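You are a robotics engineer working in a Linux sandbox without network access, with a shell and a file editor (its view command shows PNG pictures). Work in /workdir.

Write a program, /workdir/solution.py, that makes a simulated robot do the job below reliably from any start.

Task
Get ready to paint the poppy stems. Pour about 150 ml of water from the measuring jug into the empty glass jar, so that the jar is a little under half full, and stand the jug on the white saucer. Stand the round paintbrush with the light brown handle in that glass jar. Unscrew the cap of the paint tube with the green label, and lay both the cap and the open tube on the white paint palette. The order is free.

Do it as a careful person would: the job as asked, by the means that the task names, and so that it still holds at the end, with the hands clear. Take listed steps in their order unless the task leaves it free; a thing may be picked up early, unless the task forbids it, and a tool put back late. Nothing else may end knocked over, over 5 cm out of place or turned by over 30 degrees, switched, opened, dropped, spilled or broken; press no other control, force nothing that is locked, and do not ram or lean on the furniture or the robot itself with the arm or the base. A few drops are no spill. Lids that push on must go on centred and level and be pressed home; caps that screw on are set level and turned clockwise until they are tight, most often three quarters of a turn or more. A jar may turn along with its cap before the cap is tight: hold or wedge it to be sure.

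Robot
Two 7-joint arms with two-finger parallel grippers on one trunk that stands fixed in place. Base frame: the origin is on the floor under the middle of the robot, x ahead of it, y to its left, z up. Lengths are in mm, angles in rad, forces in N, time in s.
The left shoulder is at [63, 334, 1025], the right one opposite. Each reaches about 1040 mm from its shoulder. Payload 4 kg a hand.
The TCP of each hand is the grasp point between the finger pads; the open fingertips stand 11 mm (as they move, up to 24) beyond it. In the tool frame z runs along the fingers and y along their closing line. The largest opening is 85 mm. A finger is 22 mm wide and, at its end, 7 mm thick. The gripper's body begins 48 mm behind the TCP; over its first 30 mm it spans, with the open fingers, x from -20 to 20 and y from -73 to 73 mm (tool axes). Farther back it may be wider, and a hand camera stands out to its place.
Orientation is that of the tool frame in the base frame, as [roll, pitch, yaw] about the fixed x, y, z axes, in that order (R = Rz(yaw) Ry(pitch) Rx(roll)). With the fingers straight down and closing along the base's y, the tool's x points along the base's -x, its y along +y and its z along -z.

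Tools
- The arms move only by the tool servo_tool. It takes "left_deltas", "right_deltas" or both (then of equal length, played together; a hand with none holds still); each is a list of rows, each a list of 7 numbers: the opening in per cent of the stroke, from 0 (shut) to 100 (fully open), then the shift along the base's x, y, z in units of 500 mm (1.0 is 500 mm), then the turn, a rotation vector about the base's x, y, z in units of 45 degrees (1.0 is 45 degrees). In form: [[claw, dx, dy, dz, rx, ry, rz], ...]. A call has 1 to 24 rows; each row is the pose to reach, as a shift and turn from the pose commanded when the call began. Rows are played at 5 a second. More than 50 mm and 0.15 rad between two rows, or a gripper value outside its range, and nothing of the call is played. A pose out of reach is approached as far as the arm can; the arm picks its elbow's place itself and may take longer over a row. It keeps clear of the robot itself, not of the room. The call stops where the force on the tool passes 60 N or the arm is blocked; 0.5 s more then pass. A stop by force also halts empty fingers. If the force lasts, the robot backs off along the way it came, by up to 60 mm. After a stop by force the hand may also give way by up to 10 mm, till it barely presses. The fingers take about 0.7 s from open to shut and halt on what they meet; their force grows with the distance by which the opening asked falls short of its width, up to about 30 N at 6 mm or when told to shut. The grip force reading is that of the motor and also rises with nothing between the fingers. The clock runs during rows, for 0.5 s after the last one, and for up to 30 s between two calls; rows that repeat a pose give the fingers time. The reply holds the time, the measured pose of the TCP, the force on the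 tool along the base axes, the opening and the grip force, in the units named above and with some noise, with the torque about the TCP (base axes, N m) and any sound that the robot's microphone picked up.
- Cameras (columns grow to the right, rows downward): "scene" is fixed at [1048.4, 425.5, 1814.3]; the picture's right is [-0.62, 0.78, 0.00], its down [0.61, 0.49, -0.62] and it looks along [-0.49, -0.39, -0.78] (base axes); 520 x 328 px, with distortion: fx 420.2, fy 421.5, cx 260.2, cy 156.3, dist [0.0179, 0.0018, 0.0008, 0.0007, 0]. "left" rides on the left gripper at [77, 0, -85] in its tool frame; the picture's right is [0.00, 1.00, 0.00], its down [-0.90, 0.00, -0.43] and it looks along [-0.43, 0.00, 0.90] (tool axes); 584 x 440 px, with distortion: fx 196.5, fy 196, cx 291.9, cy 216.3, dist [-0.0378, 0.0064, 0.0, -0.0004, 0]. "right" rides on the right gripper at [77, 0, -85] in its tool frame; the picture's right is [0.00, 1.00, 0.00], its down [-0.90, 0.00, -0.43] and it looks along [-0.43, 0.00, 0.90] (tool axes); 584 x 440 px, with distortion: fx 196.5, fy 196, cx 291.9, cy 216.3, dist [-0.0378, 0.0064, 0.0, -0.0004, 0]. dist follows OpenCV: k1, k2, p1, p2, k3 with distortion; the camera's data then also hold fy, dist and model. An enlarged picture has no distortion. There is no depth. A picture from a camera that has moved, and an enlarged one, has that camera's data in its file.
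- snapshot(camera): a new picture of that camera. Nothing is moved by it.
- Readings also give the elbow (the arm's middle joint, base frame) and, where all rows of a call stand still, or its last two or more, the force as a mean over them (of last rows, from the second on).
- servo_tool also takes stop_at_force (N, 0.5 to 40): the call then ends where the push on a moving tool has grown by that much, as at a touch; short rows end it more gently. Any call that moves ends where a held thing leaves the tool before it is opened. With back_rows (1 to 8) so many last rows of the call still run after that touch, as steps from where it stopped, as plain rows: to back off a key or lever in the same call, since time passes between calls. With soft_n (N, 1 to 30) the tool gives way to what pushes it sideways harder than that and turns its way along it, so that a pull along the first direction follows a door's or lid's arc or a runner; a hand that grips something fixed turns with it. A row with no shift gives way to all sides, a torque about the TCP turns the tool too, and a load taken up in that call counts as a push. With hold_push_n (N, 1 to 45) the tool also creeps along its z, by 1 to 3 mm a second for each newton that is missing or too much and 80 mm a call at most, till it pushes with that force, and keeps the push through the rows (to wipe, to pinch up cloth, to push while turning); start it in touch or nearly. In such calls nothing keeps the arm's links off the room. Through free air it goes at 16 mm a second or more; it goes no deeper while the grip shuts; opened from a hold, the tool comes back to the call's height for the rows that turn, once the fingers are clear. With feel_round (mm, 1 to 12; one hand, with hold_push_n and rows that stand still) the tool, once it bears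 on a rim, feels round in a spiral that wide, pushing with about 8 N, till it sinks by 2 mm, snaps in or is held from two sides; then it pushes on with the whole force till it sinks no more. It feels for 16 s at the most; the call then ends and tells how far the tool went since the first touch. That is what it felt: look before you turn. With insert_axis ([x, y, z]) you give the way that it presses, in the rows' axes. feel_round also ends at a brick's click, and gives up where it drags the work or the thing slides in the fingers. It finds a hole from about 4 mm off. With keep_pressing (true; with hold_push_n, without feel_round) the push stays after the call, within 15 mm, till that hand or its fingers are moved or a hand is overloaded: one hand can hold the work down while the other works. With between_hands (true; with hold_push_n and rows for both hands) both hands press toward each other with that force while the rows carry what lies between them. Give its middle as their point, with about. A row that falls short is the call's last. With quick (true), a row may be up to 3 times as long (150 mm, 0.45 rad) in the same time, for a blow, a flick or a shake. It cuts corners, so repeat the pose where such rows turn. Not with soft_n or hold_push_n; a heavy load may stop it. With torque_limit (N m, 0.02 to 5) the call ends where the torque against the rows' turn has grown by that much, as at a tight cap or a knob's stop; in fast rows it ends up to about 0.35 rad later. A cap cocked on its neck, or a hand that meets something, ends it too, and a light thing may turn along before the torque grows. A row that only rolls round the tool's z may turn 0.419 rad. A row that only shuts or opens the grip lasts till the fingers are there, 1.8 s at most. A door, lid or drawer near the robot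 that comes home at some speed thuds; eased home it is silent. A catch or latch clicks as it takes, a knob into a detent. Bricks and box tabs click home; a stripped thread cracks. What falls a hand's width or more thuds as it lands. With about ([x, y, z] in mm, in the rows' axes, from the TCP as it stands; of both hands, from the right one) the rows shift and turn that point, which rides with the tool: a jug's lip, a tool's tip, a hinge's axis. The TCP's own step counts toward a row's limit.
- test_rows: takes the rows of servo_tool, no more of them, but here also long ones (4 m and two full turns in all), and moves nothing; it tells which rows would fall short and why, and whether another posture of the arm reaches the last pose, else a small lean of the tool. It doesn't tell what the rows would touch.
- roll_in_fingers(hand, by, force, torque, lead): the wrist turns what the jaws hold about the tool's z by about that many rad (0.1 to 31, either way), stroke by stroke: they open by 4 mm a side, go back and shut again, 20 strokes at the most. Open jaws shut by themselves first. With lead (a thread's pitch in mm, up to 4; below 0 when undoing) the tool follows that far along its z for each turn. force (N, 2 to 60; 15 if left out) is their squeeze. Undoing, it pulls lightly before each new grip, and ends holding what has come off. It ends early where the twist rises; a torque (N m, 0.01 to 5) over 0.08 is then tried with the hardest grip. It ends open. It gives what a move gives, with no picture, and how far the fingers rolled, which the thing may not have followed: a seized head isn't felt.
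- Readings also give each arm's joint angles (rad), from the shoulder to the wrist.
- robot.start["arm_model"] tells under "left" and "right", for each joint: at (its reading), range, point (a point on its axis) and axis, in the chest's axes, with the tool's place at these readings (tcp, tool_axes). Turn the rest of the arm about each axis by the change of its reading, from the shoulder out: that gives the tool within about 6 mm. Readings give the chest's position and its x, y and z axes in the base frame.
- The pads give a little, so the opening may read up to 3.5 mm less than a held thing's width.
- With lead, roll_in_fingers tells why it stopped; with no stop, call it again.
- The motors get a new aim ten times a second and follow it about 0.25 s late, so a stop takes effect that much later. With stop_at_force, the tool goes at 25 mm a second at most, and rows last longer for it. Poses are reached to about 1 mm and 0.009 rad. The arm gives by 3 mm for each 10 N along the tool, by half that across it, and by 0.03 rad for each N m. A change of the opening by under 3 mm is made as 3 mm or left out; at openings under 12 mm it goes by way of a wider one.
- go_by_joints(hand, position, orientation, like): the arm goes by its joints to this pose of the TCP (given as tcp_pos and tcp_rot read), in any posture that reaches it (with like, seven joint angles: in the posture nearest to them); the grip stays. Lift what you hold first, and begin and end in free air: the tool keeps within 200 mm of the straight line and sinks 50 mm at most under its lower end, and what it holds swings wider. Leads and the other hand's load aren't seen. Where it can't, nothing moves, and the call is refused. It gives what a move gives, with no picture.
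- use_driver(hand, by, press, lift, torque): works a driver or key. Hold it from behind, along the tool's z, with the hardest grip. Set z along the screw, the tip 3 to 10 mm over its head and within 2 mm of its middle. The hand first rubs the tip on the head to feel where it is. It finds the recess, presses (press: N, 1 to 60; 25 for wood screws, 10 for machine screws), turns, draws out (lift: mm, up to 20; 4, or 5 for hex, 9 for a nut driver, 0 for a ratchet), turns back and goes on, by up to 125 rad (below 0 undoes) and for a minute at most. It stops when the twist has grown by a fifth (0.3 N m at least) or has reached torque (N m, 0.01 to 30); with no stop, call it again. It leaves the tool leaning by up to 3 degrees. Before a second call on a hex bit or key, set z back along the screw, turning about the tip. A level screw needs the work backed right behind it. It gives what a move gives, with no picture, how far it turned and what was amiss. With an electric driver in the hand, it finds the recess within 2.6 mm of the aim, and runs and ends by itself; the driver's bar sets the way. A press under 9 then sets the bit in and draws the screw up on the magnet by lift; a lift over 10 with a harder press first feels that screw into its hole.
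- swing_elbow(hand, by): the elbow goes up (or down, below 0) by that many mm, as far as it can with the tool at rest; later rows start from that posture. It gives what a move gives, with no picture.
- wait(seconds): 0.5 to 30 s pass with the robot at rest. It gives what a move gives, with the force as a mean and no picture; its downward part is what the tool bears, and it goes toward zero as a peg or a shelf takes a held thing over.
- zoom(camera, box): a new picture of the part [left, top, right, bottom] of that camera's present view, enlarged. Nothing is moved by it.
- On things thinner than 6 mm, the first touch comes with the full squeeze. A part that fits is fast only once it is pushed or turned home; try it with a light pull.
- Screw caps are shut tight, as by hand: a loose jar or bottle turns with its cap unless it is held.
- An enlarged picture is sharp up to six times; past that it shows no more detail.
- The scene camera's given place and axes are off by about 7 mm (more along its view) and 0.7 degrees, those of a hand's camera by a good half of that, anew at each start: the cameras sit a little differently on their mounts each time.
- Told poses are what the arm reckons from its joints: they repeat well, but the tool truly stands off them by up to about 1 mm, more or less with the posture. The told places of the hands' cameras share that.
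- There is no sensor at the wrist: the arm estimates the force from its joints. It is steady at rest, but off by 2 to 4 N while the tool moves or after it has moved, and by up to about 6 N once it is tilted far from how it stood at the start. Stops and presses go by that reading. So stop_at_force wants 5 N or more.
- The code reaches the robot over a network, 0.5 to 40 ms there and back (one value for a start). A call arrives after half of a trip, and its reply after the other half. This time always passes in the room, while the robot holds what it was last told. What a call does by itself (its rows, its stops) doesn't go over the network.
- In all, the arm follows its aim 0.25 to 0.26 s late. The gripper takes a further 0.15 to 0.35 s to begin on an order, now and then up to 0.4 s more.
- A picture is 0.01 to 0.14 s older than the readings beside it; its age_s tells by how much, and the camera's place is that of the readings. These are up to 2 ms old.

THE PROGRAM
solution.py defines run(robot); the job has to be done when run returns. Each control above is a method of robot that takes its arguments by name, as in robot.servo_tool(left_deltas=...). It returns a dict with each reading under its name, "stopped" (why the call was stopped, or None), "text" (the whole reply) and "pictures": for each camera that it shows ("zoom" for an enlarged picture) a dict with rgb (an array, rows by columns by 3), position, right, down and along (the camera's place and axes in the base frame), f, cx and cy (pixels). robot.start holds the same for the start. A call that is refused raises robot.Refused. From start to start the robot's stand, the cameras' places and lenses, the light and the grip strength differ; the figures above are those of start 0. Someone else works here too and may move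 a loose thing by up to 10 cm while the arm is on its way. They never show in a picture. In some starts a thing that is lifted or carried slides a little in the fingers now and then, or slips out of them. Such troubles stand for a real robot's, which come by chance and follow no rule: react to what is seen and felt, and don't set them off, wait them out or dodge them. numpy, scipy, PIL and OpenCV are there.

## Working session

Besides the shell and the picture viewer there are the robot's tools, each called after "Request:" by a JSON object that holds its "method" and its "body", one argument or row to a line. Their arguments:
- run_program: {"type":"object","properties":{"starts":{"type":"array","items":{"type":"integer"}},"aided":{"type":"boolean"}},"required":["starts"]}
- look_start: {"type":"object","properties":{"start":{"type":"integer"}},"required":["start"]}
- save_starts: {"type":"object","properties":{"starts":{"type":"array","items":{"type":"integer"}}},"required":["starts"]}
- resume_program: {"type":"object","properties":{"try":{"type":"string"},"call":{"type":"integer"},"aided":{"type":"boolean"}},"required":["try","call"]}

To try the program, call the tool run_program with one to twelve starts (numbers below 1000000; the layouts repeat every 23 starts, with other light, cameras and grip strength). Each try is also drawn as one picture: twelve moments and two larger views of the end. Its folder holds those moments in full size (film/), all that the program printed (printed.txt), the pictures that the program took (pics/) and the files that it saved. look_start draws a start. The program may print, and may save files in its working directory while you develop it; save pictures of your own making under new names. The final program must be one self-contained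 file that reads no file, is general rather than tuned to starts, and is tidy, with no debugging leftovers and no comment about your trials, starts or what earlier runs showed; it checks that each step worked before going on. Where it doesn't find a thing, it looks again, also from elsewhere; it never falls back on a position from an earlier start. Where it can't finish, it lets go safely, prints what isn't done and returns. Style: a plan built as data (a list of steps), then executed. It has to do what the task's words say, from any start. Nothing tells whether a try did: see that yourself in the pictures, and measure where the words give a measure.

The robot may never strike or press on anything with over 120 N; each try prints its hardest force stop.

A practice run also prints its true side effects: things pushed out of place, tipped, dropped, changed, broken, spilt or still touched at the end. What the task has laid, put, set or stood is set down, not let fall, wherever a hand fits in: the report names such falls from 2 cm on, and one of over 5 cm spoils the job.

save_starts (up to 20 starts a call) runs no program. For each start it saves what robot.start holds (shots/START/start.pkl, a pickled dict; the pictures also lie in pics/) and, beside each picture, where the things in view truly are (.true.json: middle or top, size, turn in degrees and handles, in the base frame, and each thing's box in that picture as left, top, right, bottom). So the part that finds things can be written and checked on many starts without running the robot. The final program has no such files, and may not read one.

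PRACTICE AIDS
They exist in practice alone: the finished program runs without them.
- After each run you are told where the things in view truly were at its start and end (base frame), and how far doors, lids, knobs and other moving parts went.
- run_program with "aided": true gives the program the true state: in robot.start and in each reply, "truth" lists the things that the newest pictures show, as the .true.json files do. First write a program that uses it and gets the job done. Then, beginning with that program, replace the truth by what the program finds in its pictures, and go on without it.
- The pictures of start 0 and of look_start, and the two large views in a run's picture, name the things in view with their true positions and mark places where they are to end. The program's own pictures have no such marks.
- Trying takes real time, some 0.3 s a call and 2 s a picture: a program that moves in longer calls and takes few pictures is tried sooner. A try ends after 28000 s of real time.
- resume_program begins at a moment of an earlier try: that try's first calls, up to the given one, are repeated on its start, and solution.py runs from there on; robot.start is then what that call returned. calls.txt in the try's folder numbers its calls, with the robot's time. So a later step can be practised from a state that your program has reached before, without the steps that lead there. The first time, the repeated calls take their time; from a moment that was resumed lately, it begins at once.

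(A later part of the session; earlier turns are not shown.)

```bash
cd /workdir && sed -n 1,470p solution.py
```

```text
"""Get ready to paint: fill the jar, stand the jug and the brush, open the green tube.

Lengths are in mm, angles in degrees (joint angles in rad), volumes in ml.
A pose is a 4 x 4 matrix; unless said otherwise it is given in the base frame.
"""
from contextlib import suppress
from dataclasses import dataclass

import cv2
import numpy as np
from scipy.optimize import brentq, least_squares
from scipy.spatial.transform import Rotation


class Failed(Exception):
    """A step did not work; the text says what was seen or felt."""


# ---------------------------------------------------------------- geometry

X, Y, Z = np.eye(3)


def unit(v):
    return np.asarray(v, float) / np.linalg.norm(v)


def heading(angle):
    a = np.radians(angle)
    return np.stack([np.cos(a), np.sin(a), 0 * a], -1)


def azimuth(v):
    return np.degrees(np.arctan2(v[1], v[0]))


def pose(position=(0, 0, 0), axes=np.eye(3)):
    position, axes = np.asarray(position, float), np.asarray(axes, float)
    out = np.zeros(np.broadcast_shapes(position.shape[:-1], axes.shape[:-2]) + (4, 4))
    out[..., :3, :3], out[..., :3, 3], out[..., 3, 3] = axes, position, 1
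    return out


def turn(vector):
    return pose(axes=Rotation.from_rotvec(vector, degrees=True).as_matrix())


def nudge(change):
    """The pose for a shift (three numbers) and a turn (three more)."""
    return pose(change[..., :3]) @ turn(change[..., 3:6])


def frame(position, z, x):
    """The pose with this z axis whose x axis points as nearly as it can along x."""
    z = unit(z)
    x = unit(x - z * np.dot(x, z))
    return pose(position, np.column_stack([x, np.cross(z, x), z]))


def place(p):
    return p[..., :3, 3]


def yaw(p):
    return azimuth(p[:3, 0])


def levelled(p, height):
    """The pose brought to this height, with its z axis upright."""
    return pose(np.r_[place(p)[:2], height]) @ turn(yaw(p) * Z)


def carry(p, points):
    return np.asarray(points, float) @ np.swapaxes(p[..., :3, :3], -1, -2) + (
        place(p)[..., None, :] if p.ndim > 2 else place(p))


def difference(a, b):
    """The shift and the rotation vector, in base axes, that lead from pose a to pose b."""
    spin = Rotation.from_matrix(b[:3, :3] @ a[:3, :3].T).as_rotvec(degrees=True)
    return place(b) - place(a), spin


def apart(a, b):
    """The horizontal distance between two points."""
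    return float(np.hypot(*(np.asarray(a) - b)[:2]))


def hand_down(position, camera_side, lean=0, toward=0):
    """A tool pose with the fingers down, or leaning so that they point toward an azimuth."""
    down = frame((0, 0, 0), -Z, heading(camera_side))
    return pose(position) @ turn(lean * heading(toward - 90)) @ down


inverse = np.linalg.inv


# ---------------------------------------------------------------- pictures

# The channels of View.image (lighter, redder, yellower) are logarithms of the colours,
# so their differences don't depend on light or colour cast.
CHANNELS = np.array([[1 / 3, 1 / 3, 1 / 3], [1, -1, 0], [0.5, 0.5, -1]], np.float32)


class View:
    """A picture without distortion, and the pose of the hand whose camera took it."""

    def __init__(self, picture, tool, mount_error):
        colours = np.log(picture["rgb"].astype(np.float32) + 12) @ CHANNELS.T
        self.image = cv2.GaussianBlur(colours, (0, 0), 1.0)
        self.focal, self.centre = picture["f"], np.array([picture["cx"], picture["cy"]])
        axes = np.column_stack([picture[k] for k in ("right", "down", "along")])
        self.tool, self.mount = tool, inverse(tool) @ pose(picture["position"], axes)
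        self.correct(mount_error)

    def correct(self, mount_error):
        self.camera = self.tool @ self.mount @ nudge(mount_error)

    def project(self, points):
        local = (points - place(self.camera)) @ self.camera[:3, :3]
        return self.centre + self.focal * local[..., :2] / np.maximum(local[..., 2:], 1)

    def rays(self, pixels):
        local = np.c_[(pixels - self.centre) / self.focal, np.ones(len(pixels))]
        return local @ self.camera[:3, :3].T / np.linalg.norm(local, axis=1, keepdims=True)

    def sample(self, points):
        """The colours at a 2-D array of points; NaN where a point is out of the picture."""
        pixels = self.project(points).clip(-9, 9999).astype(np.float32)
        return cv2.remap(self.image, pixels, None, cv2.INTER_LINEAR, borderValue=(np.nan,) * 3)


def grid(centre, half, step):
    """A level square of points; x grows along its rows and y down its columns."""
    steps = np.arange(-half, half, step)
    return centre + steps[None, :, None] * X + steps[:, None, None] * Y


# ---------------------------------------------------------------- what the things look like

# The colour step (lighter, redder, yellower) from the outside of an edge to its inside.
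ANY = (0, 0, 0)
DARK = (-1.0, 0, 0)
WHITE = (0.15, 0, 0)
GREY = (0, 0.05, -0.08)
WATER = (-0.15, -0.08, -0.06)
GREEN = (-0.6, -0.42, 0.42)
BROWN = (-0.33, 0.25, 0.35)


def agreement(across, along, expected):
    """How well the colour steps across and along edges agree with the expected ones: -1 to 1."""
    weights = np.array([1, 2, 2], np.float32)
    across, along, expected = (np.asarray(c, np.float32) * weights for c in (across, along, expected))
    dot = lambda a, b: np.einsum("...k,...k", a, b)
    size, clutter, wanted = (np.sqrt(dot(c, c)) for c in (across, along, expected))
    right = dot(across, expected) / np.maximum(wanted, 1e-6)
    wrong = np.sqrt(abs(size ** 2 - right ** 2))
    coloured = (right - 0.5 * wrong) / (size + 0.25 * wanted + 1e-6)
    plain = (size - clutter) / (size + clutter + 0.04)
    return np.nan_to_num(np.where(wanted > 0, coloured, plain))


def edge(start, end, count, expected=ANY, depth=9):
    """Samples of an edge that has its inside on the left, seen from above, and is so deep."""
    along = unit(np.subtract(end, start))
    return [(p, unit(np.cross(along, Z)), along, expected, depth) for p in np.linspace(start, end, count)]


def ridge(start, end, count):
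    """Samples of a thin bright line."""
    return edge(start, end, count, WHITE, 0) + edge(end, start, count, WHITE, 0)


def circle(radius, z, count, expected=ANY, depth=9, outward=1):
    return [(radius * h + z * Z, h * outward, np.cross(Z, h), expected, depth)
            for h in heading(np.linspace(0, 360, count, endpoint=False))]


def arc(radius, z, middle, half, count, expected=ANY):
    return [(radius * h + z * Z, h, np.cross(Z, h), expected, 9)
            for h in heading(middle + np.linspace(-half, half, count))]


def moved(samples, by):
    axes = by[:3, :3]
    return [(carry(by, point), axes @ outward, axes @ along, *rest) for point, outward, along, *rest in samples]


def mirrored(samples):
    return samples + moved(samples, np.diag([1, -1, 1, 1]))


class Shape:
    """A thing's edges, in a frame that has z up from its support and x along its length."""

    def __init__(self, samples, marks=(), step=2, turn_step=360, least=0.4, lift=0, distance=310):
        self.points, self.outward, self.along, self.expected, self.depth = map(np.array, zip(*samples, *marks))
        self.marks = slice(-len(marks), None)   # the edges that tell it from things like it
        self.step, self.turn_step = step, turn_step
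        self.least = least                      # the score from which it counts as seen
        self.lift = lift                        # how high above the table it may lie
        self.distance = distance                # from how high above the table it is seen best

    def agreements(self, view, poses, reach=0.0):
        distance = np.linalg.norm(carry(poses[0], self.points[0]) - place(view.camera))
        reach = max(reach, 1.8 * distance / view.focal)
        inside = self.points - self.outward * np.minimum(self.depth, reach)[:, None]
        outside = self.points + self.outward * reach
        sideways = self.along * reach
        a, b, c, d = (view.sample(carry(poses, points))
                      for points in (inside, outside, self.points + sideways, self.points - sideways))
        return agreement(a - b, c - d, self.expected)

    def score(self, view, at):
        """How surely the view shows the shape at this pose; what is out of view counts as 0."""
        agreements = self.agreements(view, at[None])[0]
        return float(min(agreements.mean(), agreements[self.marks].mean()))

    def best(self, view, poses, reach):
        return poses[self.agreements(view, poses, reach).mean(1).argmax()]

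    def spread(self, shift, lift=0):
        """Room for a fit of the shape lying level: this far sideways, and a turn to match."""
        return shift, shift, lift, 0, 0, self.turn_step % 360 * shift / 4


JAR_HEIGHT, JAR_RADIUS = 105, 38
JUG_HEIGHT, JUG_RADIUS, JUG_SPOUT = 145, 59.7, 71
SAUCER_FLOOR, PALETTE_FLOOR = 9, 10
TUBE_AXIS, TUBE_CAP = 8, 37.5
BRUSH_AXIS, BRUSH_HALF = 3.5, 82


def jug_inside(height):
    return 47.6 + 0.0615 * height


def jug_rim(angles, expected=ANY):
    radius = lambda a: JUG_RADIUS + np.interp(min(a, 360 - a), [0, 6, 12, 20, 30, 42], [11.3, 10.5, 8.3, 5, 2, 0])
    at = lambda a: radius(a) * heading(a) + JUG_HEIGHT * Z
    return [edge(at(a), at(a + 0.5), 1, expected)[0] for a in angles]


def jug_handle(expected=ANY):
    return mirrored(edge((-63, 10.4, 140), (-90, 10.4, 138), 10, expected)
                    + edge((-94.5, 7, 134), (-94.5, 2, 134), 3, expected))


JUG_RIM = mirrored(jug_rim(np.r_[4:41:4.5, 52:161:12]))


def jug_shape(level):
    return Shape(JUG_RIM + jug_handle() + circle(jug_inside(level), level, 24, WATER),
                 step=2.5, turn_step=10, least=0.25, distance=380)


def jug_from_handle(level):
    """The jug as the hand over its handle sees it: only the far side of the water shows."""
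    return Shape(JUG_RIM + arc(jug_inside(level), level, 42, 82, 34, WATER), least=0.35)


def jug_from(camera):
    """As much of the jug's outline as the camera at this point, on the hand that holds it, sees."""
    radius = lambda z: jug_inside(z) + 2
    middle, half = azimuth(camera), np.degrees(np.arccos(radius(camera[2]) / apart(camera, Z)))
    walls = [(radius(z) * h + z * Z, h, unit(0.0615 * h + Z), ANY, 9)
             for h in heading([middle - half, middle + half]) for z in np.linspace(10, 125, 4)]
    handle = edge((-65, 8.3, 138), (-80, 8.3, 138), 8) + edge((-80, -11, 133), (-65, -11, 133), 8)
    return Shape(arc(radius(0), 1, middle, half, 16) + walls + handle + jug_rim(np.r_[16:43:3, 96:109:6, 162:260:4]))


def saucer_from(camera):
    """The part of the saucer that the jug over it doesn't hide from this point."""
    return Shape(arc(74.5, 20, azimuth(camera), 70, 30, WHITE))


def jar_from(camera):
    """The two sides of the jar's rim, which are dark lines when seen at a slant from this point."""
    sides = sum((arc(33.5, JAR_HEIGHT - 1.5, azimuth(camera) + side, 47, 14) for side in (-78, 78)), [])
    return Shape([(point, half * unit(np.cross(along, point - camera)), along, DARK, 0)
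                  for point, _, along, *_ in sides for half in (-4.5, 4.5)], least=0.6)


def brush_from(side):
    """The round brush as it is seen from this side."""
    outline = (edge((36, 3.3, 0), (-27, 3.1, 0), 10, BROWN, 3) + edge((-32, 2.9, 0), (-64, 2.1, 0), 4, ANY, 2)
               + edge((78.4, 0.9, 0), (69.4, 3.1, 0), 4, DARK, 1.5) + edge((64.6, 1.5, 2.5), (64.6, 0.4, 2.5), 2, DARK))
    marks = (edge((-69, 2, 0), (-80, 1.6, 0), 3, BROWN, 1.7) + edge((-28.3, 1, 2.8), (-28.3, 0.3, 2.8), 2, BROWN)
             + edge((-66.1, 0.2, 2), (-66.1, 0.6, 2), 2, BROWN))
    roll = pose(BRUSH_AXIS * Z) @ turn((azimuth(side[1:]) - 90) * X)
    return Shape(moved(mirrored(outline), roll), moved(mirrored(marks), roll), turn_step=3, lift=18)


JUG_TOP = Shape(sum((jug_rim(np.r_[2:360:4], colour) + jug_handle(colour) for colour in (ANY, GREY)), []))
JAR = Shape(circle(35, JAR_HEIGHT, 24, DARK, 1.5) + circle(32, JAR_HEIGHT, 24, DARK, 1.5, -1), distance=360)
SAUCER = Shape(circle(74.5, 20, 60, WHITE) + circle(30.5, 9, 16), step=2.5)
TUBE_BODY = edge((27, 8.6, 8), (-36, 12.2, 5), 8) + edge((-38, 9, 5), (-38, 3, 5), 2)
TUBE_BAND = mirrored(edge((-16, 1, 10), (-16, 9, 8), 4, GREEN, 1.5) + edge((-19, 9, 8), (-19, 1, 10), 4, GREEN, 1.5))
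TUBE = Shape(mirrored(TUBE_BODY + edge((41, 6.2, 9), (34, 6.2, 9), 3) + edge((43, 1.5, 10), (43, 4, 10), 2)),
             TUBE_BAND, turn_step=10, lift=18)
OPEN_TUBE = Shape(mirrored(TUBE_BODY + edge((37.5, 3.4, 9), (33, 3.4, 9), 2, depth=3)),
                  TUBE_BAND, turn_step=10, lift=18)
BRUSH = brush_from(Z)
TUBE_END = Shape(moved(circle(6.1, 43, 32), frame(9 * Z, X, Y)))
CAP = Shape(circle(6.1, 10, 32), step=1, least=0.55, lift=12, distance=250)
PALETTE = Shape(
    mirrored(edge((105, 162, 21), (-100, 162, 21), 8) + edge((-116, 145, 21), (-116, 10, 21), 6)
             + ridge((109, 10, 21), (109, 150, 21), 4) + ridge((100, 119, 21), (-68, 119, 21), 5)
             + ridge((-73, 112, 21), (-73, 12, 21), 4) + ridge((100, 0, 21), (-100, 0, 21), 4)
             + sum((ridge((-105, y, 21), (-82, y, 21), 2) for y in (34, 68, 102)), [])),
    step=3, turn_step=2, least=0.25, distance=410)


def search(view, shape, table, keep=4):
    """Rough poses at which the view may show the shape standing on the table."""
    ray = view.rays(np.array(view.image.shape[1::-1])[None] / 2)[0]
    height = view.camera[2, 3] - table
    centre = place(view.camera) + ray * height / max(-ray[2], 0.5)
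    margin = int(np.linalg.norm(shape.points[:, :2], axis=1).max() / shape.step) + 2
    half = min(420, 0.65 * height * view.image.shape[1] / view.focal)
    points = grid(np.r_[centre[:2], table + shape.lift / 2], half + margin * shape.step, shape.step)
    layers, responses = {}, {}

    def response(z, expected, depth, direction):
        key = z, expected, depth, direction
        if z not in layers:
            layers[z] = view.sample(points + z * Z)
        if key not in responses:
            shifts = heading(direction + np.array([0, 180, 90, 270])) * [[0.8 if depth else 0], [1], [1], [1]]
            a, b, c, d = (cv2.warpAffine(layers[z], np.c_[np.eye(2), shift[:2]], points.shape[:2])
                          for shift in shifts)
            responses[key] = agreement(a - b, c - d, expected)
        return responses[key]

    size = len(points) - 2 * margin
    best, best_angle = np.full((size, size), -np.inf, np.float32), np.zeros((size, size))
    for angle in range(0, 360, shape.turn_step):
        total = np.zeros_like(best)
        for point, outward, expected, depth in zip(carry(turn(angle * Z), shape.points),
                                                   shape.outward, shape.expected, shape.depth):
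            x, y = margin + np.round(point[:2] / shape.step).astype(int)
            direction = round((azimuth(outward) + angle) / 30) % 12 * 30
            total += response(round(point[2] / 7) * 7, tuple(expected), depth > 0, direction)[y:y + size, x:x + size]
        best_angle[total > best] = angle
        best = np.maximum(best, total)
    found = []
    for _ in range(keep):
        y, x = np.unravel_index(best.argmax(), best.shape)
        found.append(pose(points[y + margin, x + margin]) @ turn(best_angle[y, x] * Z))
        cv2.circle(best, (int(x), int(y)), int(20 / shape.step), -1e9, -1)
    return found


def maximise(objective, spread, rounds=16, tries=300):
    """Cross-entropy search about zero; the objective is told how coarsely to look, in mm."""
    random = np.random.default_rng(0)
    mean, cover = np.zeros(len(spread)), np.diag(np.square(spread, dtype=float))
    for k in range(rounds):
        changes = random.multivariate_normal(mean, cover, tries, method="eigh")
        elite = changes[np.argsort(-objective(changes, 3 * 0.75 ** k))[:tries // 10]]
        mean, cover = elite.mean(0), 0.4 * cover + 0.6 * np.cov(elite.T)
    return mean


def fit(sightings, guess, spread, about=None, **effort):
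    """The pose near the guess at which each (view, shape) agrees best; the spread is in the frame "about"."""
    about = guess if about is None else about
    changed = lambda changes: about @ nudge(changes) @ (inverse(about) @ guess)

    def objective(changes, reach):
        poses = changed(changes)
        return sum(shape.agreements(view, poses, reach).mean(1) for view, shape in sightings)
    return changed(maximise(objective, spread, **effort))


def seen(shape, view, guess, share=1.0):
    """The pose near the guess at which the view shows the shape, or None."""
    found = fit([(view, shape)], guess, shape.spread(4, shape.lift / 4))
    return found if shape.score(view, found) >= shape.least * share else None


def locate(views, shape, table):
    """Candidates for where the shape stands, the likeliest first."""
    scored = []
    for view in views:
        for guess in search(view, shape, table):
            guess = fit([(view, shape)], guess, shape.spread(3), rounds=7, tries=100)
            if shape.score(view, guess) > shape.least / 2:
                guess = fit([(other, shape) for other in views], guess, shape.spread(3, shape.lift / 3), tries=120)
                scores = sorted(shape.score(other, guess) for other in views)
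                scored.append((np.mean(scores[-3:]), guess))
    return sorted(scored, key=lambda pair: -pair[0])


def newcomer(before, after, middle):
    """Where a small thing has turned up between two sets of views from the same places, or None."""
    points = np.vstack([grid(middle + z * Z, 350, 2) for z in (6, 14, 22)])
    then, now = (np.array([view.sample(points) for view in views]) for views in (before, after))
    change = np.median(np.nan_to_num(np.linalg.norm(now - then, axis=3) * np.exp(now[..., 0])), 0)
    spots = cv2.GaussianBlur(change, (0, 0), 2) - cv2.GaussianBlur(change, (0, 0), 5)
    return points[np.unravel_index(spots.argmax(), spots.shape)] if spots.max() > 10 else None


# ---------------------------------------------------------------- water

JAR_INSIDE, JAR_FLOOR = 35, 3


def jar_volume(level):
    return max(0.0, np.pi * JAR_INSIDE ** 2 * (level - JAR_FLOOR) / 1000)


def jug_volume(level):
    heights = np.linspace(2.5, level, 50)
    return float(np.mean(np.pi * jug_inside(heights) ** 2) * (level - 2.5) / 1000)


def retained(tilt):
    """How much water the jug holds at this tilt."""
    heights = np.linspace(2.5, JUG_HEIGHT, 200)
    radii = jug_inside(heights)
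    shore = np.clip((63 - (JUG_HEIGHT - heights) / np.tan(np.radians(tilt))) / radii, -1, 1)
    areas = radii ** 2 * (np.arccos(shore) - shore * np.sqrt(1 - shore ** 2))
    return float(areas.mean() * (JUG_HEIGHT - 2.5) / 1000)


def tilt_to_retain(volume):
    return brentq(lambda tilt: retained(tilt) - np.clip(volume, 10, 1000), 10, 89)


def level_in_jug(volume):
    return brentq(lambda level: jug_volume(level) - max(volume, 0), 0, JUG_HEIGHT)


def jug_level(view, jug):
    """The water's level in the jug, seen from above; the jug widens toward its rim."""
    disc = Shape(circle(50, 0, 72, WATER))
    tried = jug @ pose([(x, y, z) for z in np.arange(-5, 120, 1.5) for x in (-2, 0, 2) for y in (-2, 0, 2)])
    found = fit([(view, disc)], disc.best(view, tried, 0.8), disc.spread(0.5, 1.5))
    if disc.score(view, found) < disc.least:
        raise Failed("no water is seen in the jug")
    camera, seeming = view.camera[2, 3] - jug[2, 3], found[2, 3] - jug[2, 3]
    return brentq(lambda h: jug_inside(h) / (camera - h) - 50 / (camera - seeming), -50, 160)


def jar_level(view, jar):
    """The water's level in the jar, seen at a slant, or None.

    It is measured from the rim in the same view, and at the near shore, which alone is not bent by the glass.
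    """
    camera = carry(inverse(jar), place(view.camera))
    rim, shore = jar_from(camera), Shape(arc(JAR_INSIDE, 0, azimuth(camera), 48, 33, WATER))
    for spread in (rim.spread(4), rim.spread(3, 3)):
        jar = fit([(view, rim)], jar, spread, rounds=20)
    levels = np.arange(JAR_FLOOR, 90, 0.5)
    scores = shore.agreements(view, jar @ pose(levels[:, None] * Z), 1.2).mean(1)
    scores = np.convolve(scores, np.ones(5) / 5, "same")
    return levels[scores.argmax()] if scores.max() > 0.2 else None


# ---------------------------------------------------------------- camera calibration

def match_texture(views, centre, step=0.9, patch=13, reach=26):
    """The pixels (marks x views x 2, NaN where unseen) of marks on and near the table top."""
    points = grid(centre, 270, step)
    edge = patch + reach
    maps, valid = [], []
    for view in views:
        grey = view.sample(points)[..., 0]
```

```bash
cd /workdir && sed -n 470,930p solution.py
```

```text
        grey = view.sample(points)[..., 0]
        seen = np.isfinite(grey)
        grey = np.where(seen, grey, np.nanmedian(grey))
        maps.append(cv2.GaussianBlur(grey, (0, 0), 0.8) - cv2.GaussianBlur(grey, (0, 0), 6))
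        valid.append(cv2.erode(seen.astype(np.uint8), np.ones((31, 31))))
    shared = np.pad((np.sum(valid, 0) >= 3)[edge:-edge, edge:-edge], edge)
    marks = []
    for first, own in enumerate(maps):
        corners = cv2.goodFeaturesToTrack(own.clip(-0.15, 0.15), 120, 0.01, 16,
                                          mask=valid[first] * shared, blockSize=11)
        for x, y in [] if corners is None else corners[:, 0].astype(int):
            template = own[y - patch:y + patch + 1, x - patch:x + patch + 1]
            mark = np.full((len(views), 2), np.nan)
            for k, other in enumerate(maps):
                window = other[y - edge:y + edge + 1, x - edge:x + edge + 1]
                shift = peak(cv2.matchTemplate(window, template, cv2.TM_CCOEFF_NORMED))
                if shift is not None and valid[k][y + int(shift[1]), x + int(shift[0])]:
                    mark[k] = views[k].project(points[y, x] + np.r_[shift * step, 0])
            if np.isfinite(mark[:, 0]).sum() >= 3:
                marks.append(mark)
    return np.array(marks).reshape(-1, len(views), 2)


def peak(match):
    """How far a clear, sharp peak lies from the middle of a correlation map, or None."""
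    j, i = np.unravel_index(match.argmax(), match.shape)
    if match[j, i] < 0.8 or min(i, j) == 0 or max(i, j) == len(match) - 1:
        return None
    c = match[j - 1:j + 2, i - 1:i + 2]
    slope = np.array([c[1, 2] - c[1, 0], c[2, 1] - c[0, 1]]) / 2
    twist = (c[0, 0] + c[2, 2] - c[0, 2] - c[2, 0]) / 4
    bend = np.array([[c[1, 0] + c[1, 2] - 2 * c[1, 1], twist],
                     [twist, c[0, 1] + c[2, 1] - 2 * c[1, 1]]])
    if np.linalg.eigvalsh(bend)[1] > -0.01:
        return None
    return np.array([i, j]) - len(match) // 2 - np.linalg.solve(bend, slope)


def triangulate(views, marks):
    """Where the marks are, and by how much their rays miss them."""
    seen = np.isfinite(marks[..., 0])
    rays = np.stack([v.rays(np.nan_to_num(marks[:, k])) for k, v in enumerate(views)], 1)
    origins = np.array([place(v.camera) for v in views])
    across = (np.eye(3) - rays[..., None] * rays[..., None, :]) * seen[..., None, None]
    points = np.linalg.solve(across.sum(1), np.einsum("nkij,kj->ni", across, origins)[..., None])[..., 0]
    misses = np.einsum("nkij,nkj->nki", across, points[:, None] - origins)
    return points, misses.reshape(len(marks), -1)


def calibrate(views, centre):
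    """How the camera that took these views truly sits on its hand, and the table's height."""
    marks = match_texture(views, centre)
    if len(marks) < 30:
        raise Failed("too little of the table is in view")

    def misses(error):
        for view in views:
            view.correct(error)
        return triangulate(views, marks)[1]

    error = np.zeros(6)
    for scale in (4, 2, 1, 0.5, 0.4, 0.4):
        weights = 1 / np.hypot(1, np.linalg.norm(misses(error), axis=1, keepdims=True) / scale) ** 2
        error = least_squares(lambda e: np.r_[(misses(e) * weights).ravel(), e * np.repeat([0.02, 0.1], 3)],
                              error, max_nfev=3).x
    good = np.linalg.norm(misses(error), axis=1) < 1.2
    if good.sum() < 20:
        raise Failed("the views of the table don't agree")
    heights = np.sort(triangulate(views, marks)[0][good, 2])
    crowd = (abs(heights[:, None] - heights) < 1.5).sum(1)
    lowest = heights[crowd >= crowd.max() / 3][0]
    return error, float(np.median(heights[abs(heights - lowest - 1) < 2.5]))


# ---------------------------------------------------------------- the robot

STROKE = 85          # the largest opening
FINGERTIPS = 23      # beyond the TCP, with the fingers nearly shut
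ROW_TIME = 0.2


class Arm:
    """The kinematics of one arm."""

    def __init__(self, start, side):
        model = start["arm_model"][side]
        chest = pose(start["chest position"], np.transpose(start["chest axes"]))
        self.zero, self.limits = np.array(model["at"]), np.array(model["range"])
        self.points = carry(chest, model["point"])
        self.axes = np.array([unit(chest[:3, :3] @ axis) for axis in model["axis"]])
        self.tool = chest @ frame(model["tcp"], model["tool_axes"][2], np.array(model["tool_axes"][0]))
        self.shoulder = self.points[1]

    def forward(self, joints):
        """The tool's pose, and a point and the direction of each joint's axis."""
        total, points, axes = np.eye(4), [], []
        for point, axis, angle in zip(self.points, self.axes, joints - self.zero):
            points.append(carry(total, point))
            axes.append(total[:3, :3] @ axis)
            spin = cv2.Rodrigues(axis * angle)[0]
            total = total @ pose(point - spin @ point, spin)
        return total @ self.tool, np.array(points), np.array(axes)

    def solve(self, target, like):
        joints = like
        for _ in range(40):
            tool, points, axes = self.forward(joints)
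            shift, spin = difference(tool, target)
            error = np.r_[shift / 300, np.radians(spin)]
            jacobian = np.vstack([np.cross(axes, place(tool) - points).T / 300, axes.T])
            back = jacobian.T @ inverse(jacobian @ jacobian.T + 1e-4 * np.eye(6))
            change = back @ error + 0.3 * (np.eye(7) - back @ jacobian) @ (like - joints)
            joints = np.clip(joints + change / max(1, abs(change).max() / 0.4), *self.limits.T)
        return joints if np.linalg.norm(error) < 0.005 else None

    def postures(self, target, now):
        """Joint angles that reach the target, the most comfortable first, with their costs."""
        wrist = place(target) - 310 * target[:3, 2] - self.shoulder
        found = []
        for roll, spin in ((0, 0), (0, 2.4), (1.3, 0), (1.3, 2.4), (1.3, -2.4),
                           (0, -2.4), (-1.3, 0), (-1.3, -2.4), (-1.3, 2.4)):
            joints = self.solve(target, np.array([-np.radians(azimuth(wrist)), 0.6, 0, 1.2, roll, 1.3, spin]))
            if joints is not None:
                room = np.minimum(joints - self.limits[:, 0], self.limits[:, 1] - joints)
                elbow_out = abs(self.forward(joints)[1][3, 1]) - abs(self.shoulder[1])
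                cost = (8 * np.sum(np.maximum(0, 0.5 - room) ** 2) + 0.05 * np.sum((joints - now) ** 2)
                        + 0.5 * joints[2] ** 2 + 0.1 * joints[4] ** 2 + 0.1 * max(0, elbow_out - 95))
                found.append((cost, joints))
        return sorted(found, key=lambda pair: pair[0])


class Link:
    """The robot and its newest readings."""

    def __init__(self, robot):
        self.robot, self.readings = robot, robot.start

    def call(self, name, **arguments):
        try:
            reply = getattr(self.robot, name)(**arguments)
        except self.robot.Refused as refusal:
            raise Failed(f"{name} was refused: {refusal}") from refusal
        if "left_tcp_pos" in reply:
            self.readings = reply
        return reply


class Hand:
    """One arm with its gripper and its camera."""

    def __init__(self, link, side):
        self.link, self.side = link, side
        self.arm = Arm(link.robot.start, side)
        self.mount_error = np.zeros(6)
        self.lens = View(link.robot.start["pictures"][side], self.pose, self.mount_error)
        self.opening = STROKE
        self.load = None      # the thing that it holds
        self.hold = None      # the pose of that in the tool's frame
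        self.taken = None     # that pose when it was taken
        self.width = None     # the gap that it left between the fingers
        self.secure = False   # and whether it is known to sit well

    def reading(self, name):
        return self.link.readings[f"{self.side}_{name}"]

    @property
    def pose(self):
        return pose(self.reading("tcp_pos"), Rotation.from_euler("xyz", self.reading("tcp_rot")).as_matrix())

    @property
    def camera(self):
        return self.pose @ self.lens.mount

    @property
    def gap(self):
        return self.reading("finger_gap")

    @property
    def squeeze(self):
        return self.reading("finger_force")

    def postures(self, target):
        return self.arm.postures(target, np.array(self.reading("joint angles")))

    def servo(self, poses, touch=None, dips=0):
        """Play one row for each pose, its opening lessened by its dip. Tells whether it ended in a touch."""
        aims = list(zip(poses, np.broadcast_to(self.opening - np.array(dips), len(poses))))
        options = {"stop_at_force": touch} if touch else {}
        origin = self.pose
        while aims:
            part, aims = aims[:24], aims[24:]
            changes = ((opening, *difference(origin, target)) for target, opening in part)
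            rows = [np.r_[100 * opening / STROKE, shift / 500, spin / 45].tolist() for opening, shift, spin in changes]
            stopped = self.link.call("servo_tool", **{f"{self.side}_deltas": rows}, **options)["stopped"]
            if stopped and touch and "as much as was asked" in stopped:
                return True
            if stopped:
                raise Failed(stopped.split(";")[0])
            origin = part[-1][0]
        return False

    def move(self, target, speed=150, spin_speed=30, touch=None):
        """Go straight to the target. Tells whether the move ended in a touch."""
        origin = self.pose
        shift, spin = difference(origin, target)
        rows = int(max(np.linalg.norm(shift) / speed, np.linalg.norm(spin) / spin_speed) / ROW_TIME) + 1
        shares = np.r_[np.arange(1, rows + 1) / rows, 1]
        return self.servo([pose(place(origin) + s * shift) @ turn(s * spin) @ pose(axes=origin[:3, :3])
                           for s in shares], touch)

    def shift(self, by, **options):
        return self.move(pose(by) @ self.pose, **options)

    def swing(self, target):
        """Go to the target by the joints; both ends have to lie in free air."""
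        trouble = Failed(f"the {self.side} arm can't reach {place(target).round()}")
        angles = Rotation.from_matrix(target[:3, :3]).as_euler("xyz")
        for _, joints in self.postures(target)[:3]:
            try:
                reply = self.link.call("go_by_joints", hand=self.side, position=place(target).tolist(),
                                       orientation=angles.tolist(), like=joints.tolist())
            except Failed as refusal:
                trouble = refusal
                continue
            if reply["stopped"]:
                raise Failed(reply["stopped"].split(";")[0])
            return
        raise trouble

    def grip(self, opening):
        self.opening = float(np.clip(opening, 0, STROKE))
        self.servo([self.pose] * 4)

    def pinch(self, width, lightest, firmest):
        """Close on a soft thing with a light squeeze.

        An opening that stays under the thing's width is followed up with more force, so the
        fingers dip under it only for a moment, while the hand comes down its last millimetres.
        """
        grasp, dip = self.pose, 1.5
        for _ in range(14):
            self.opening = width + 6
            self.servo([pose(4 * Z) @ grasp] * 3)
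            self.opening = width
            self.servo([pose(rise * Z) @ grasp for rise in (3, 2, 1, 0)], dips=(dip, dip, 0, 0))
            self.opening = self.gap
            if lightest <= self.squeeze <= firmest:
                return
            dip = np.clip(dip + (0.4 if self.squeeze < lightest else -0.4), 1, 3)
        raise Failed(f"no light grip came about: {self.squeeze} N at {self.gap} mm")

    def take(self, thing, hold):
        self.load, self.hold, self.taken, self.width, self.secure = thing, hold, hold, self.gap, True

    def has(self, thing):
        return self.load is thing and self.secure

    def holds(self):
        return self.load is not None and self.gap > max(self.width - 5, self.width / 2) and self.squeeze > 0.9

    def check_load(self):
        if not self.holds():
            raise Failed(f"the {self.load.name} did not stay in the fingers")

    @property
    def held(self):
        return self.pose @ self.hold

    def follow(self, sightings, spread, slides=(0,), slack=0):
        """See how the load sits between the pads now, and note it if it has moved by more than the slack.

        The fits begin at these slides down the pads.
        """
        self.check_load()
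        score = lambda p: np.mean([shape.score(view, p) for view, shape in sightings])
        down = np.cross(self.pose[:3, 1], unit(np.cross(self.pose[:3, 1], Z)))
        found = max((fit(sightings, pose(slide * down) @ self.pose @ self.taken, spread, self.pose @ pose(12 * Z))
                     for slide in slides), key=score)
        if any(shape.score(view, found) < shape.least / 2 for view, shape in sightings):
            self.secure = False
            raise Failed(f"the {self.load.name} is not seen in the fingers")
        points = np.vstack([shape.points for _, shape in sightings])
        shift = np.linalg.norm(carry(found, points) - carry(self.held, points), axis=1).mean()
        if shift > slack and score(found) > score(self.held) + 0.08:
            self.hold = inverse(self.pose) @ found

    def release(self, opening, support):
        """Let go of the load, which stands on something at this height."""
        self.load.at, self.load = levelled(self.held, support), None
        self.grip(opening)

    def look(self, point=None, span=None):
        """A picture of what lies clear of the fingers, or of a span about a point."""
        size = np.array(self.lens.image.shape[1::-1])
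        if point is None:
            corner, extent = size * [0.2, 0], size * [0.6, 0.57]
        else:
            local = carry(inverse(self.camera), point)
            depth = max(local[2], 30)
            extent = size * np.clip(span * self.lens.focal / depth / size[0], 1 / 6, 1)
            corner = np.clip(self.lens.centre + self.lens.focal * local[:2] / depth - extent / 2, 0, size - extent)
        box = np.floor(np.r_[corner, corner + extent]).tolist()
        return View(self.link.call("zoom", camera=self.side, box=box)["pictures"]["zoom"], self.pose, self.mount_error)

    def picture(self, shape, at):
        """A picture of the place where the shape is thought to be."""
        middle = shape.points[:, 2].max() / 2 * Z
        return self.look(carry(at, middle), 3 * np.linalg.norm(shape.points - middle, axis=1).max() + 50)

    def seen_from(self, at):
        """Where the camera is in the frame of a thing at this pose."""
        return carry(inverse(at), place(self.camera))

    def facing(self, point, distance, camera_side, lean=0, toward=0):
        """The tool's pose that puts the camera at this distance from the point, along the fingers."""
        tool = hand_down((0, 0, 0), camera_side, lean, toward)
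        return pose(point - carry(tool, place(self.lens.mount) + distance * Z)) @ tool


# ---------------------------------------------------------------- finding and carrying

DESK_HEIGHT = 750     # only to aim the first pictures; the table's height is then measured
HEADROOM = 215        # the height over the table at which a hand clears everything
# The survey of each hand: (ahead, sideways) of its shoulder, camera side, lean, lean toward.
SURVEYS = {
    "right": [(640, 0, 0, 0, 0), (560, 80, 90, 25, -90), (460, 60, 165, 0, 0),
              (560, 130, -90, 20, -20), (580, 270, 0, 0, 0)],
    "left": [(560, 0, 0, 0, 0), (500, -80, -90, 25, 90), (410, -60, 165, 0, 0), (500, -130, 90, 25, 0)],
}


@dataclass(eq=False)
class Thing:
    name: str
    shape: Shape                  # what it looks like now
    at: np.ndarray = None         # where it was last seen or let go


class Studio:
    """The two hands, the things of the task, and how much water is where."""

    def __init__(self, robot):
        self.link = Link(robot)
        self.left, self.right = Hand(self.link, "left"), Hand(self.link, "right")
        self.table = DESK_HEIGHT
        self.offset = np.zeros(3)     # of the surveys; it changes if one has to be made from elsewhere
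        self.first_views = {}
        self.jug, self.jar = Thing("measuring jug", jug_shape(46)), Thing("glass jar", JAR)
        self.saucer, self.palette = Thing("saucer", SAUCER), Thing("palette", PALETTE)
        self.tube, self.cap = Thing("paint tube", TUBE), Thing("cap", CAP)
        self.brush = Thing("paintbrush", BRUSH)
        self.in_jug, self.in_jar = None, 0.0

    def travel(self, hand, target, hanging=0):
        """Rise, swing over everything and come down to the target."""
        raised = lambda p: pose(max(0, self.table + HEADROOM + hanging - p[2, 3]) * Z) @ p
        shift, spin = difference(hand.pose, target)
        if np.linalg.norm(shift) < 1.5 and np.linalg.norm(spin) < 1:
            return
        if hand.pose[2, 3] < raised(hand.pose)[2, 3] - 5:
            hand.move(raised(hand.pose))
        hand.swing(raised(target))
        if target[2, 3] < hand.pose[2, 3] - 2:
            hand.move(target, speed=120)

    def rest(self, hand):
        """Take the hand out of the other's way; one that holds the jug is never swung."""
        outward = np.sign(hand.arm.shoulder[1])
        if hand.load is not self.jug:
            self.travel(hand, hand_down(hand.arm.shoulder + (380, 30 + 70 * outward, 75), 60 + 60 * outward))

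    def survey(self, hand):
        """Views of this hand's half of the table from several sides, and the middle of that."""
        self.rest(self.left if hand is self.right else self.right)
        views, aims = [], []
        for ahead, sideways, *attitude in SURVEYS[hand.side]:
            aims.append(np.r_[hand.arm.shoulder[:2] + (ahead, sideways), self.table] + self.offset)
            self.travel(hand, hand.facing(aims[-1], 425, *attitude))
            views.append(hand.look())
        return views, np.mean(aims, 0)

    def above(self, hand, point, distance=300):
        """Bring the camera over the point, leaning only as far as the arm's reach demands."""
        outward = azimuth(point - hand.arm.shoulder)
        for lean in (0, 15, 30, 45):
            target = hand.facing(point, distance, outward, lean, outward)
            if any(cost < 2 for cost, _ in hand.postures(target)):
                break
        self.travel(hand, target)

    def guesses(self, thing, hand):
        """Where to look for a thing: where it was, then round there, then all over the table."""
        def likely(views):
            found = locate(views, thing.shape, self.table)
            return [guess for score, guess in found[:2] if score > thing.shape.least / 2]

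        if thing.at is not None:
            yield thing.at
            self.above(hand, place(thing.at), 420)
            yield from likely([hand.look(place(thing.at), 520)])
        yield from likely(self.survey(hand)[0])

    def find(self, thing, hand):
        """Look at the thing from close above, note where it is and return that view."""
        for guess in self.guesses(thing, hand):
            self.above(hand, place(guess), thing.shape.distance)
            view = hand.picture(thing.shape, guess)
            found = seen(thing.shape, view, guess)
            if found is not None:
                thing.at = found
                return view
        raise Failed(f"the {thing.name} was not found")

    def still_there(self, thing, hand, looks=None, share=0.7, within=5):
        """Whether the hand, from where it is, sees the thing where it was."""
        found = seen(looks or thing.shape, hand.picture(thing.shape, thing.at), thing.at, share)
        return found is not None and apart(place(found), place(thing.at)) < within

    def feel_down(self, hand, thing, grasp, doubt=7):
        """Lower the open fingers round a flat thing, and ease off if they touch its support."""
        target = thing.at @ grasp
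        if hand.move(pose(doubt * Z) @ target, speed=25, touch=7):
            raise Failed(f"a finger came down on something beside the {thing.name}")
        if hand.move(pose(-(doubt + 3) * Z) @ target, speed=10, touch=6):
            hand.shift(1.2 * Z)
            thing.at = hand.pose @ inverse(grasp)
        else:
            hand.move(target)

    def reach_for(self, thing, hand, grasp, opening, standoff, looks=None):
        """Bring the open fingers over the thing, make sure that it is still there, and return the grasp."""
        hand.grip(opening)
        target = thing.at @ grasp
        self.travel(hand, pose(standoff * Z) @ target)
        if not self.still_there(thing, hand, looks):
            raise Failed(f"the {thing.name} is no longer where it was")
        hand.move(pose(35 * Z) @ target, speed=80)
        return target

    def lift(self, hand, thing, height):
        """Take the gripped thing up, and make sure that it came along."""
        hand.take(thing, inverse(hand.pose) @ thing.at)
        hand.shift(height * Z, speed=45)
        hand.check_load()

    def recover(self):
        """After a failed step: note what has left the fingers, and open those that are down and hold nothing."""
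        for hand in (self.left, self.right):
            thing = hand.load
            if thing is not None and not hand.holds():
                thing.at, hand.load = levelled(hand.held, self.table + thing.shape.lift / 2), None
            if hand.load is None and hand.pose[2, 3] < self.table + HEADROOM:
                hand.grip(max(hand.opening, hand.gap + 16 * (hand.squeeze > 0.9)))

    def set_down(self, hand, drop, support, opening):
        """Lower the load by about this drop, till it or the fingertips bear on the support; let go and rise."""
        hand.check_load()
        if not hand.shift(-(drop + 12) * Z, speed=12, touch=7):
            raise Failed(f"no support was felt under the {hand.load.name}")
        hand.shift(0.7 * Z)
        hand.release(opening, support)
```

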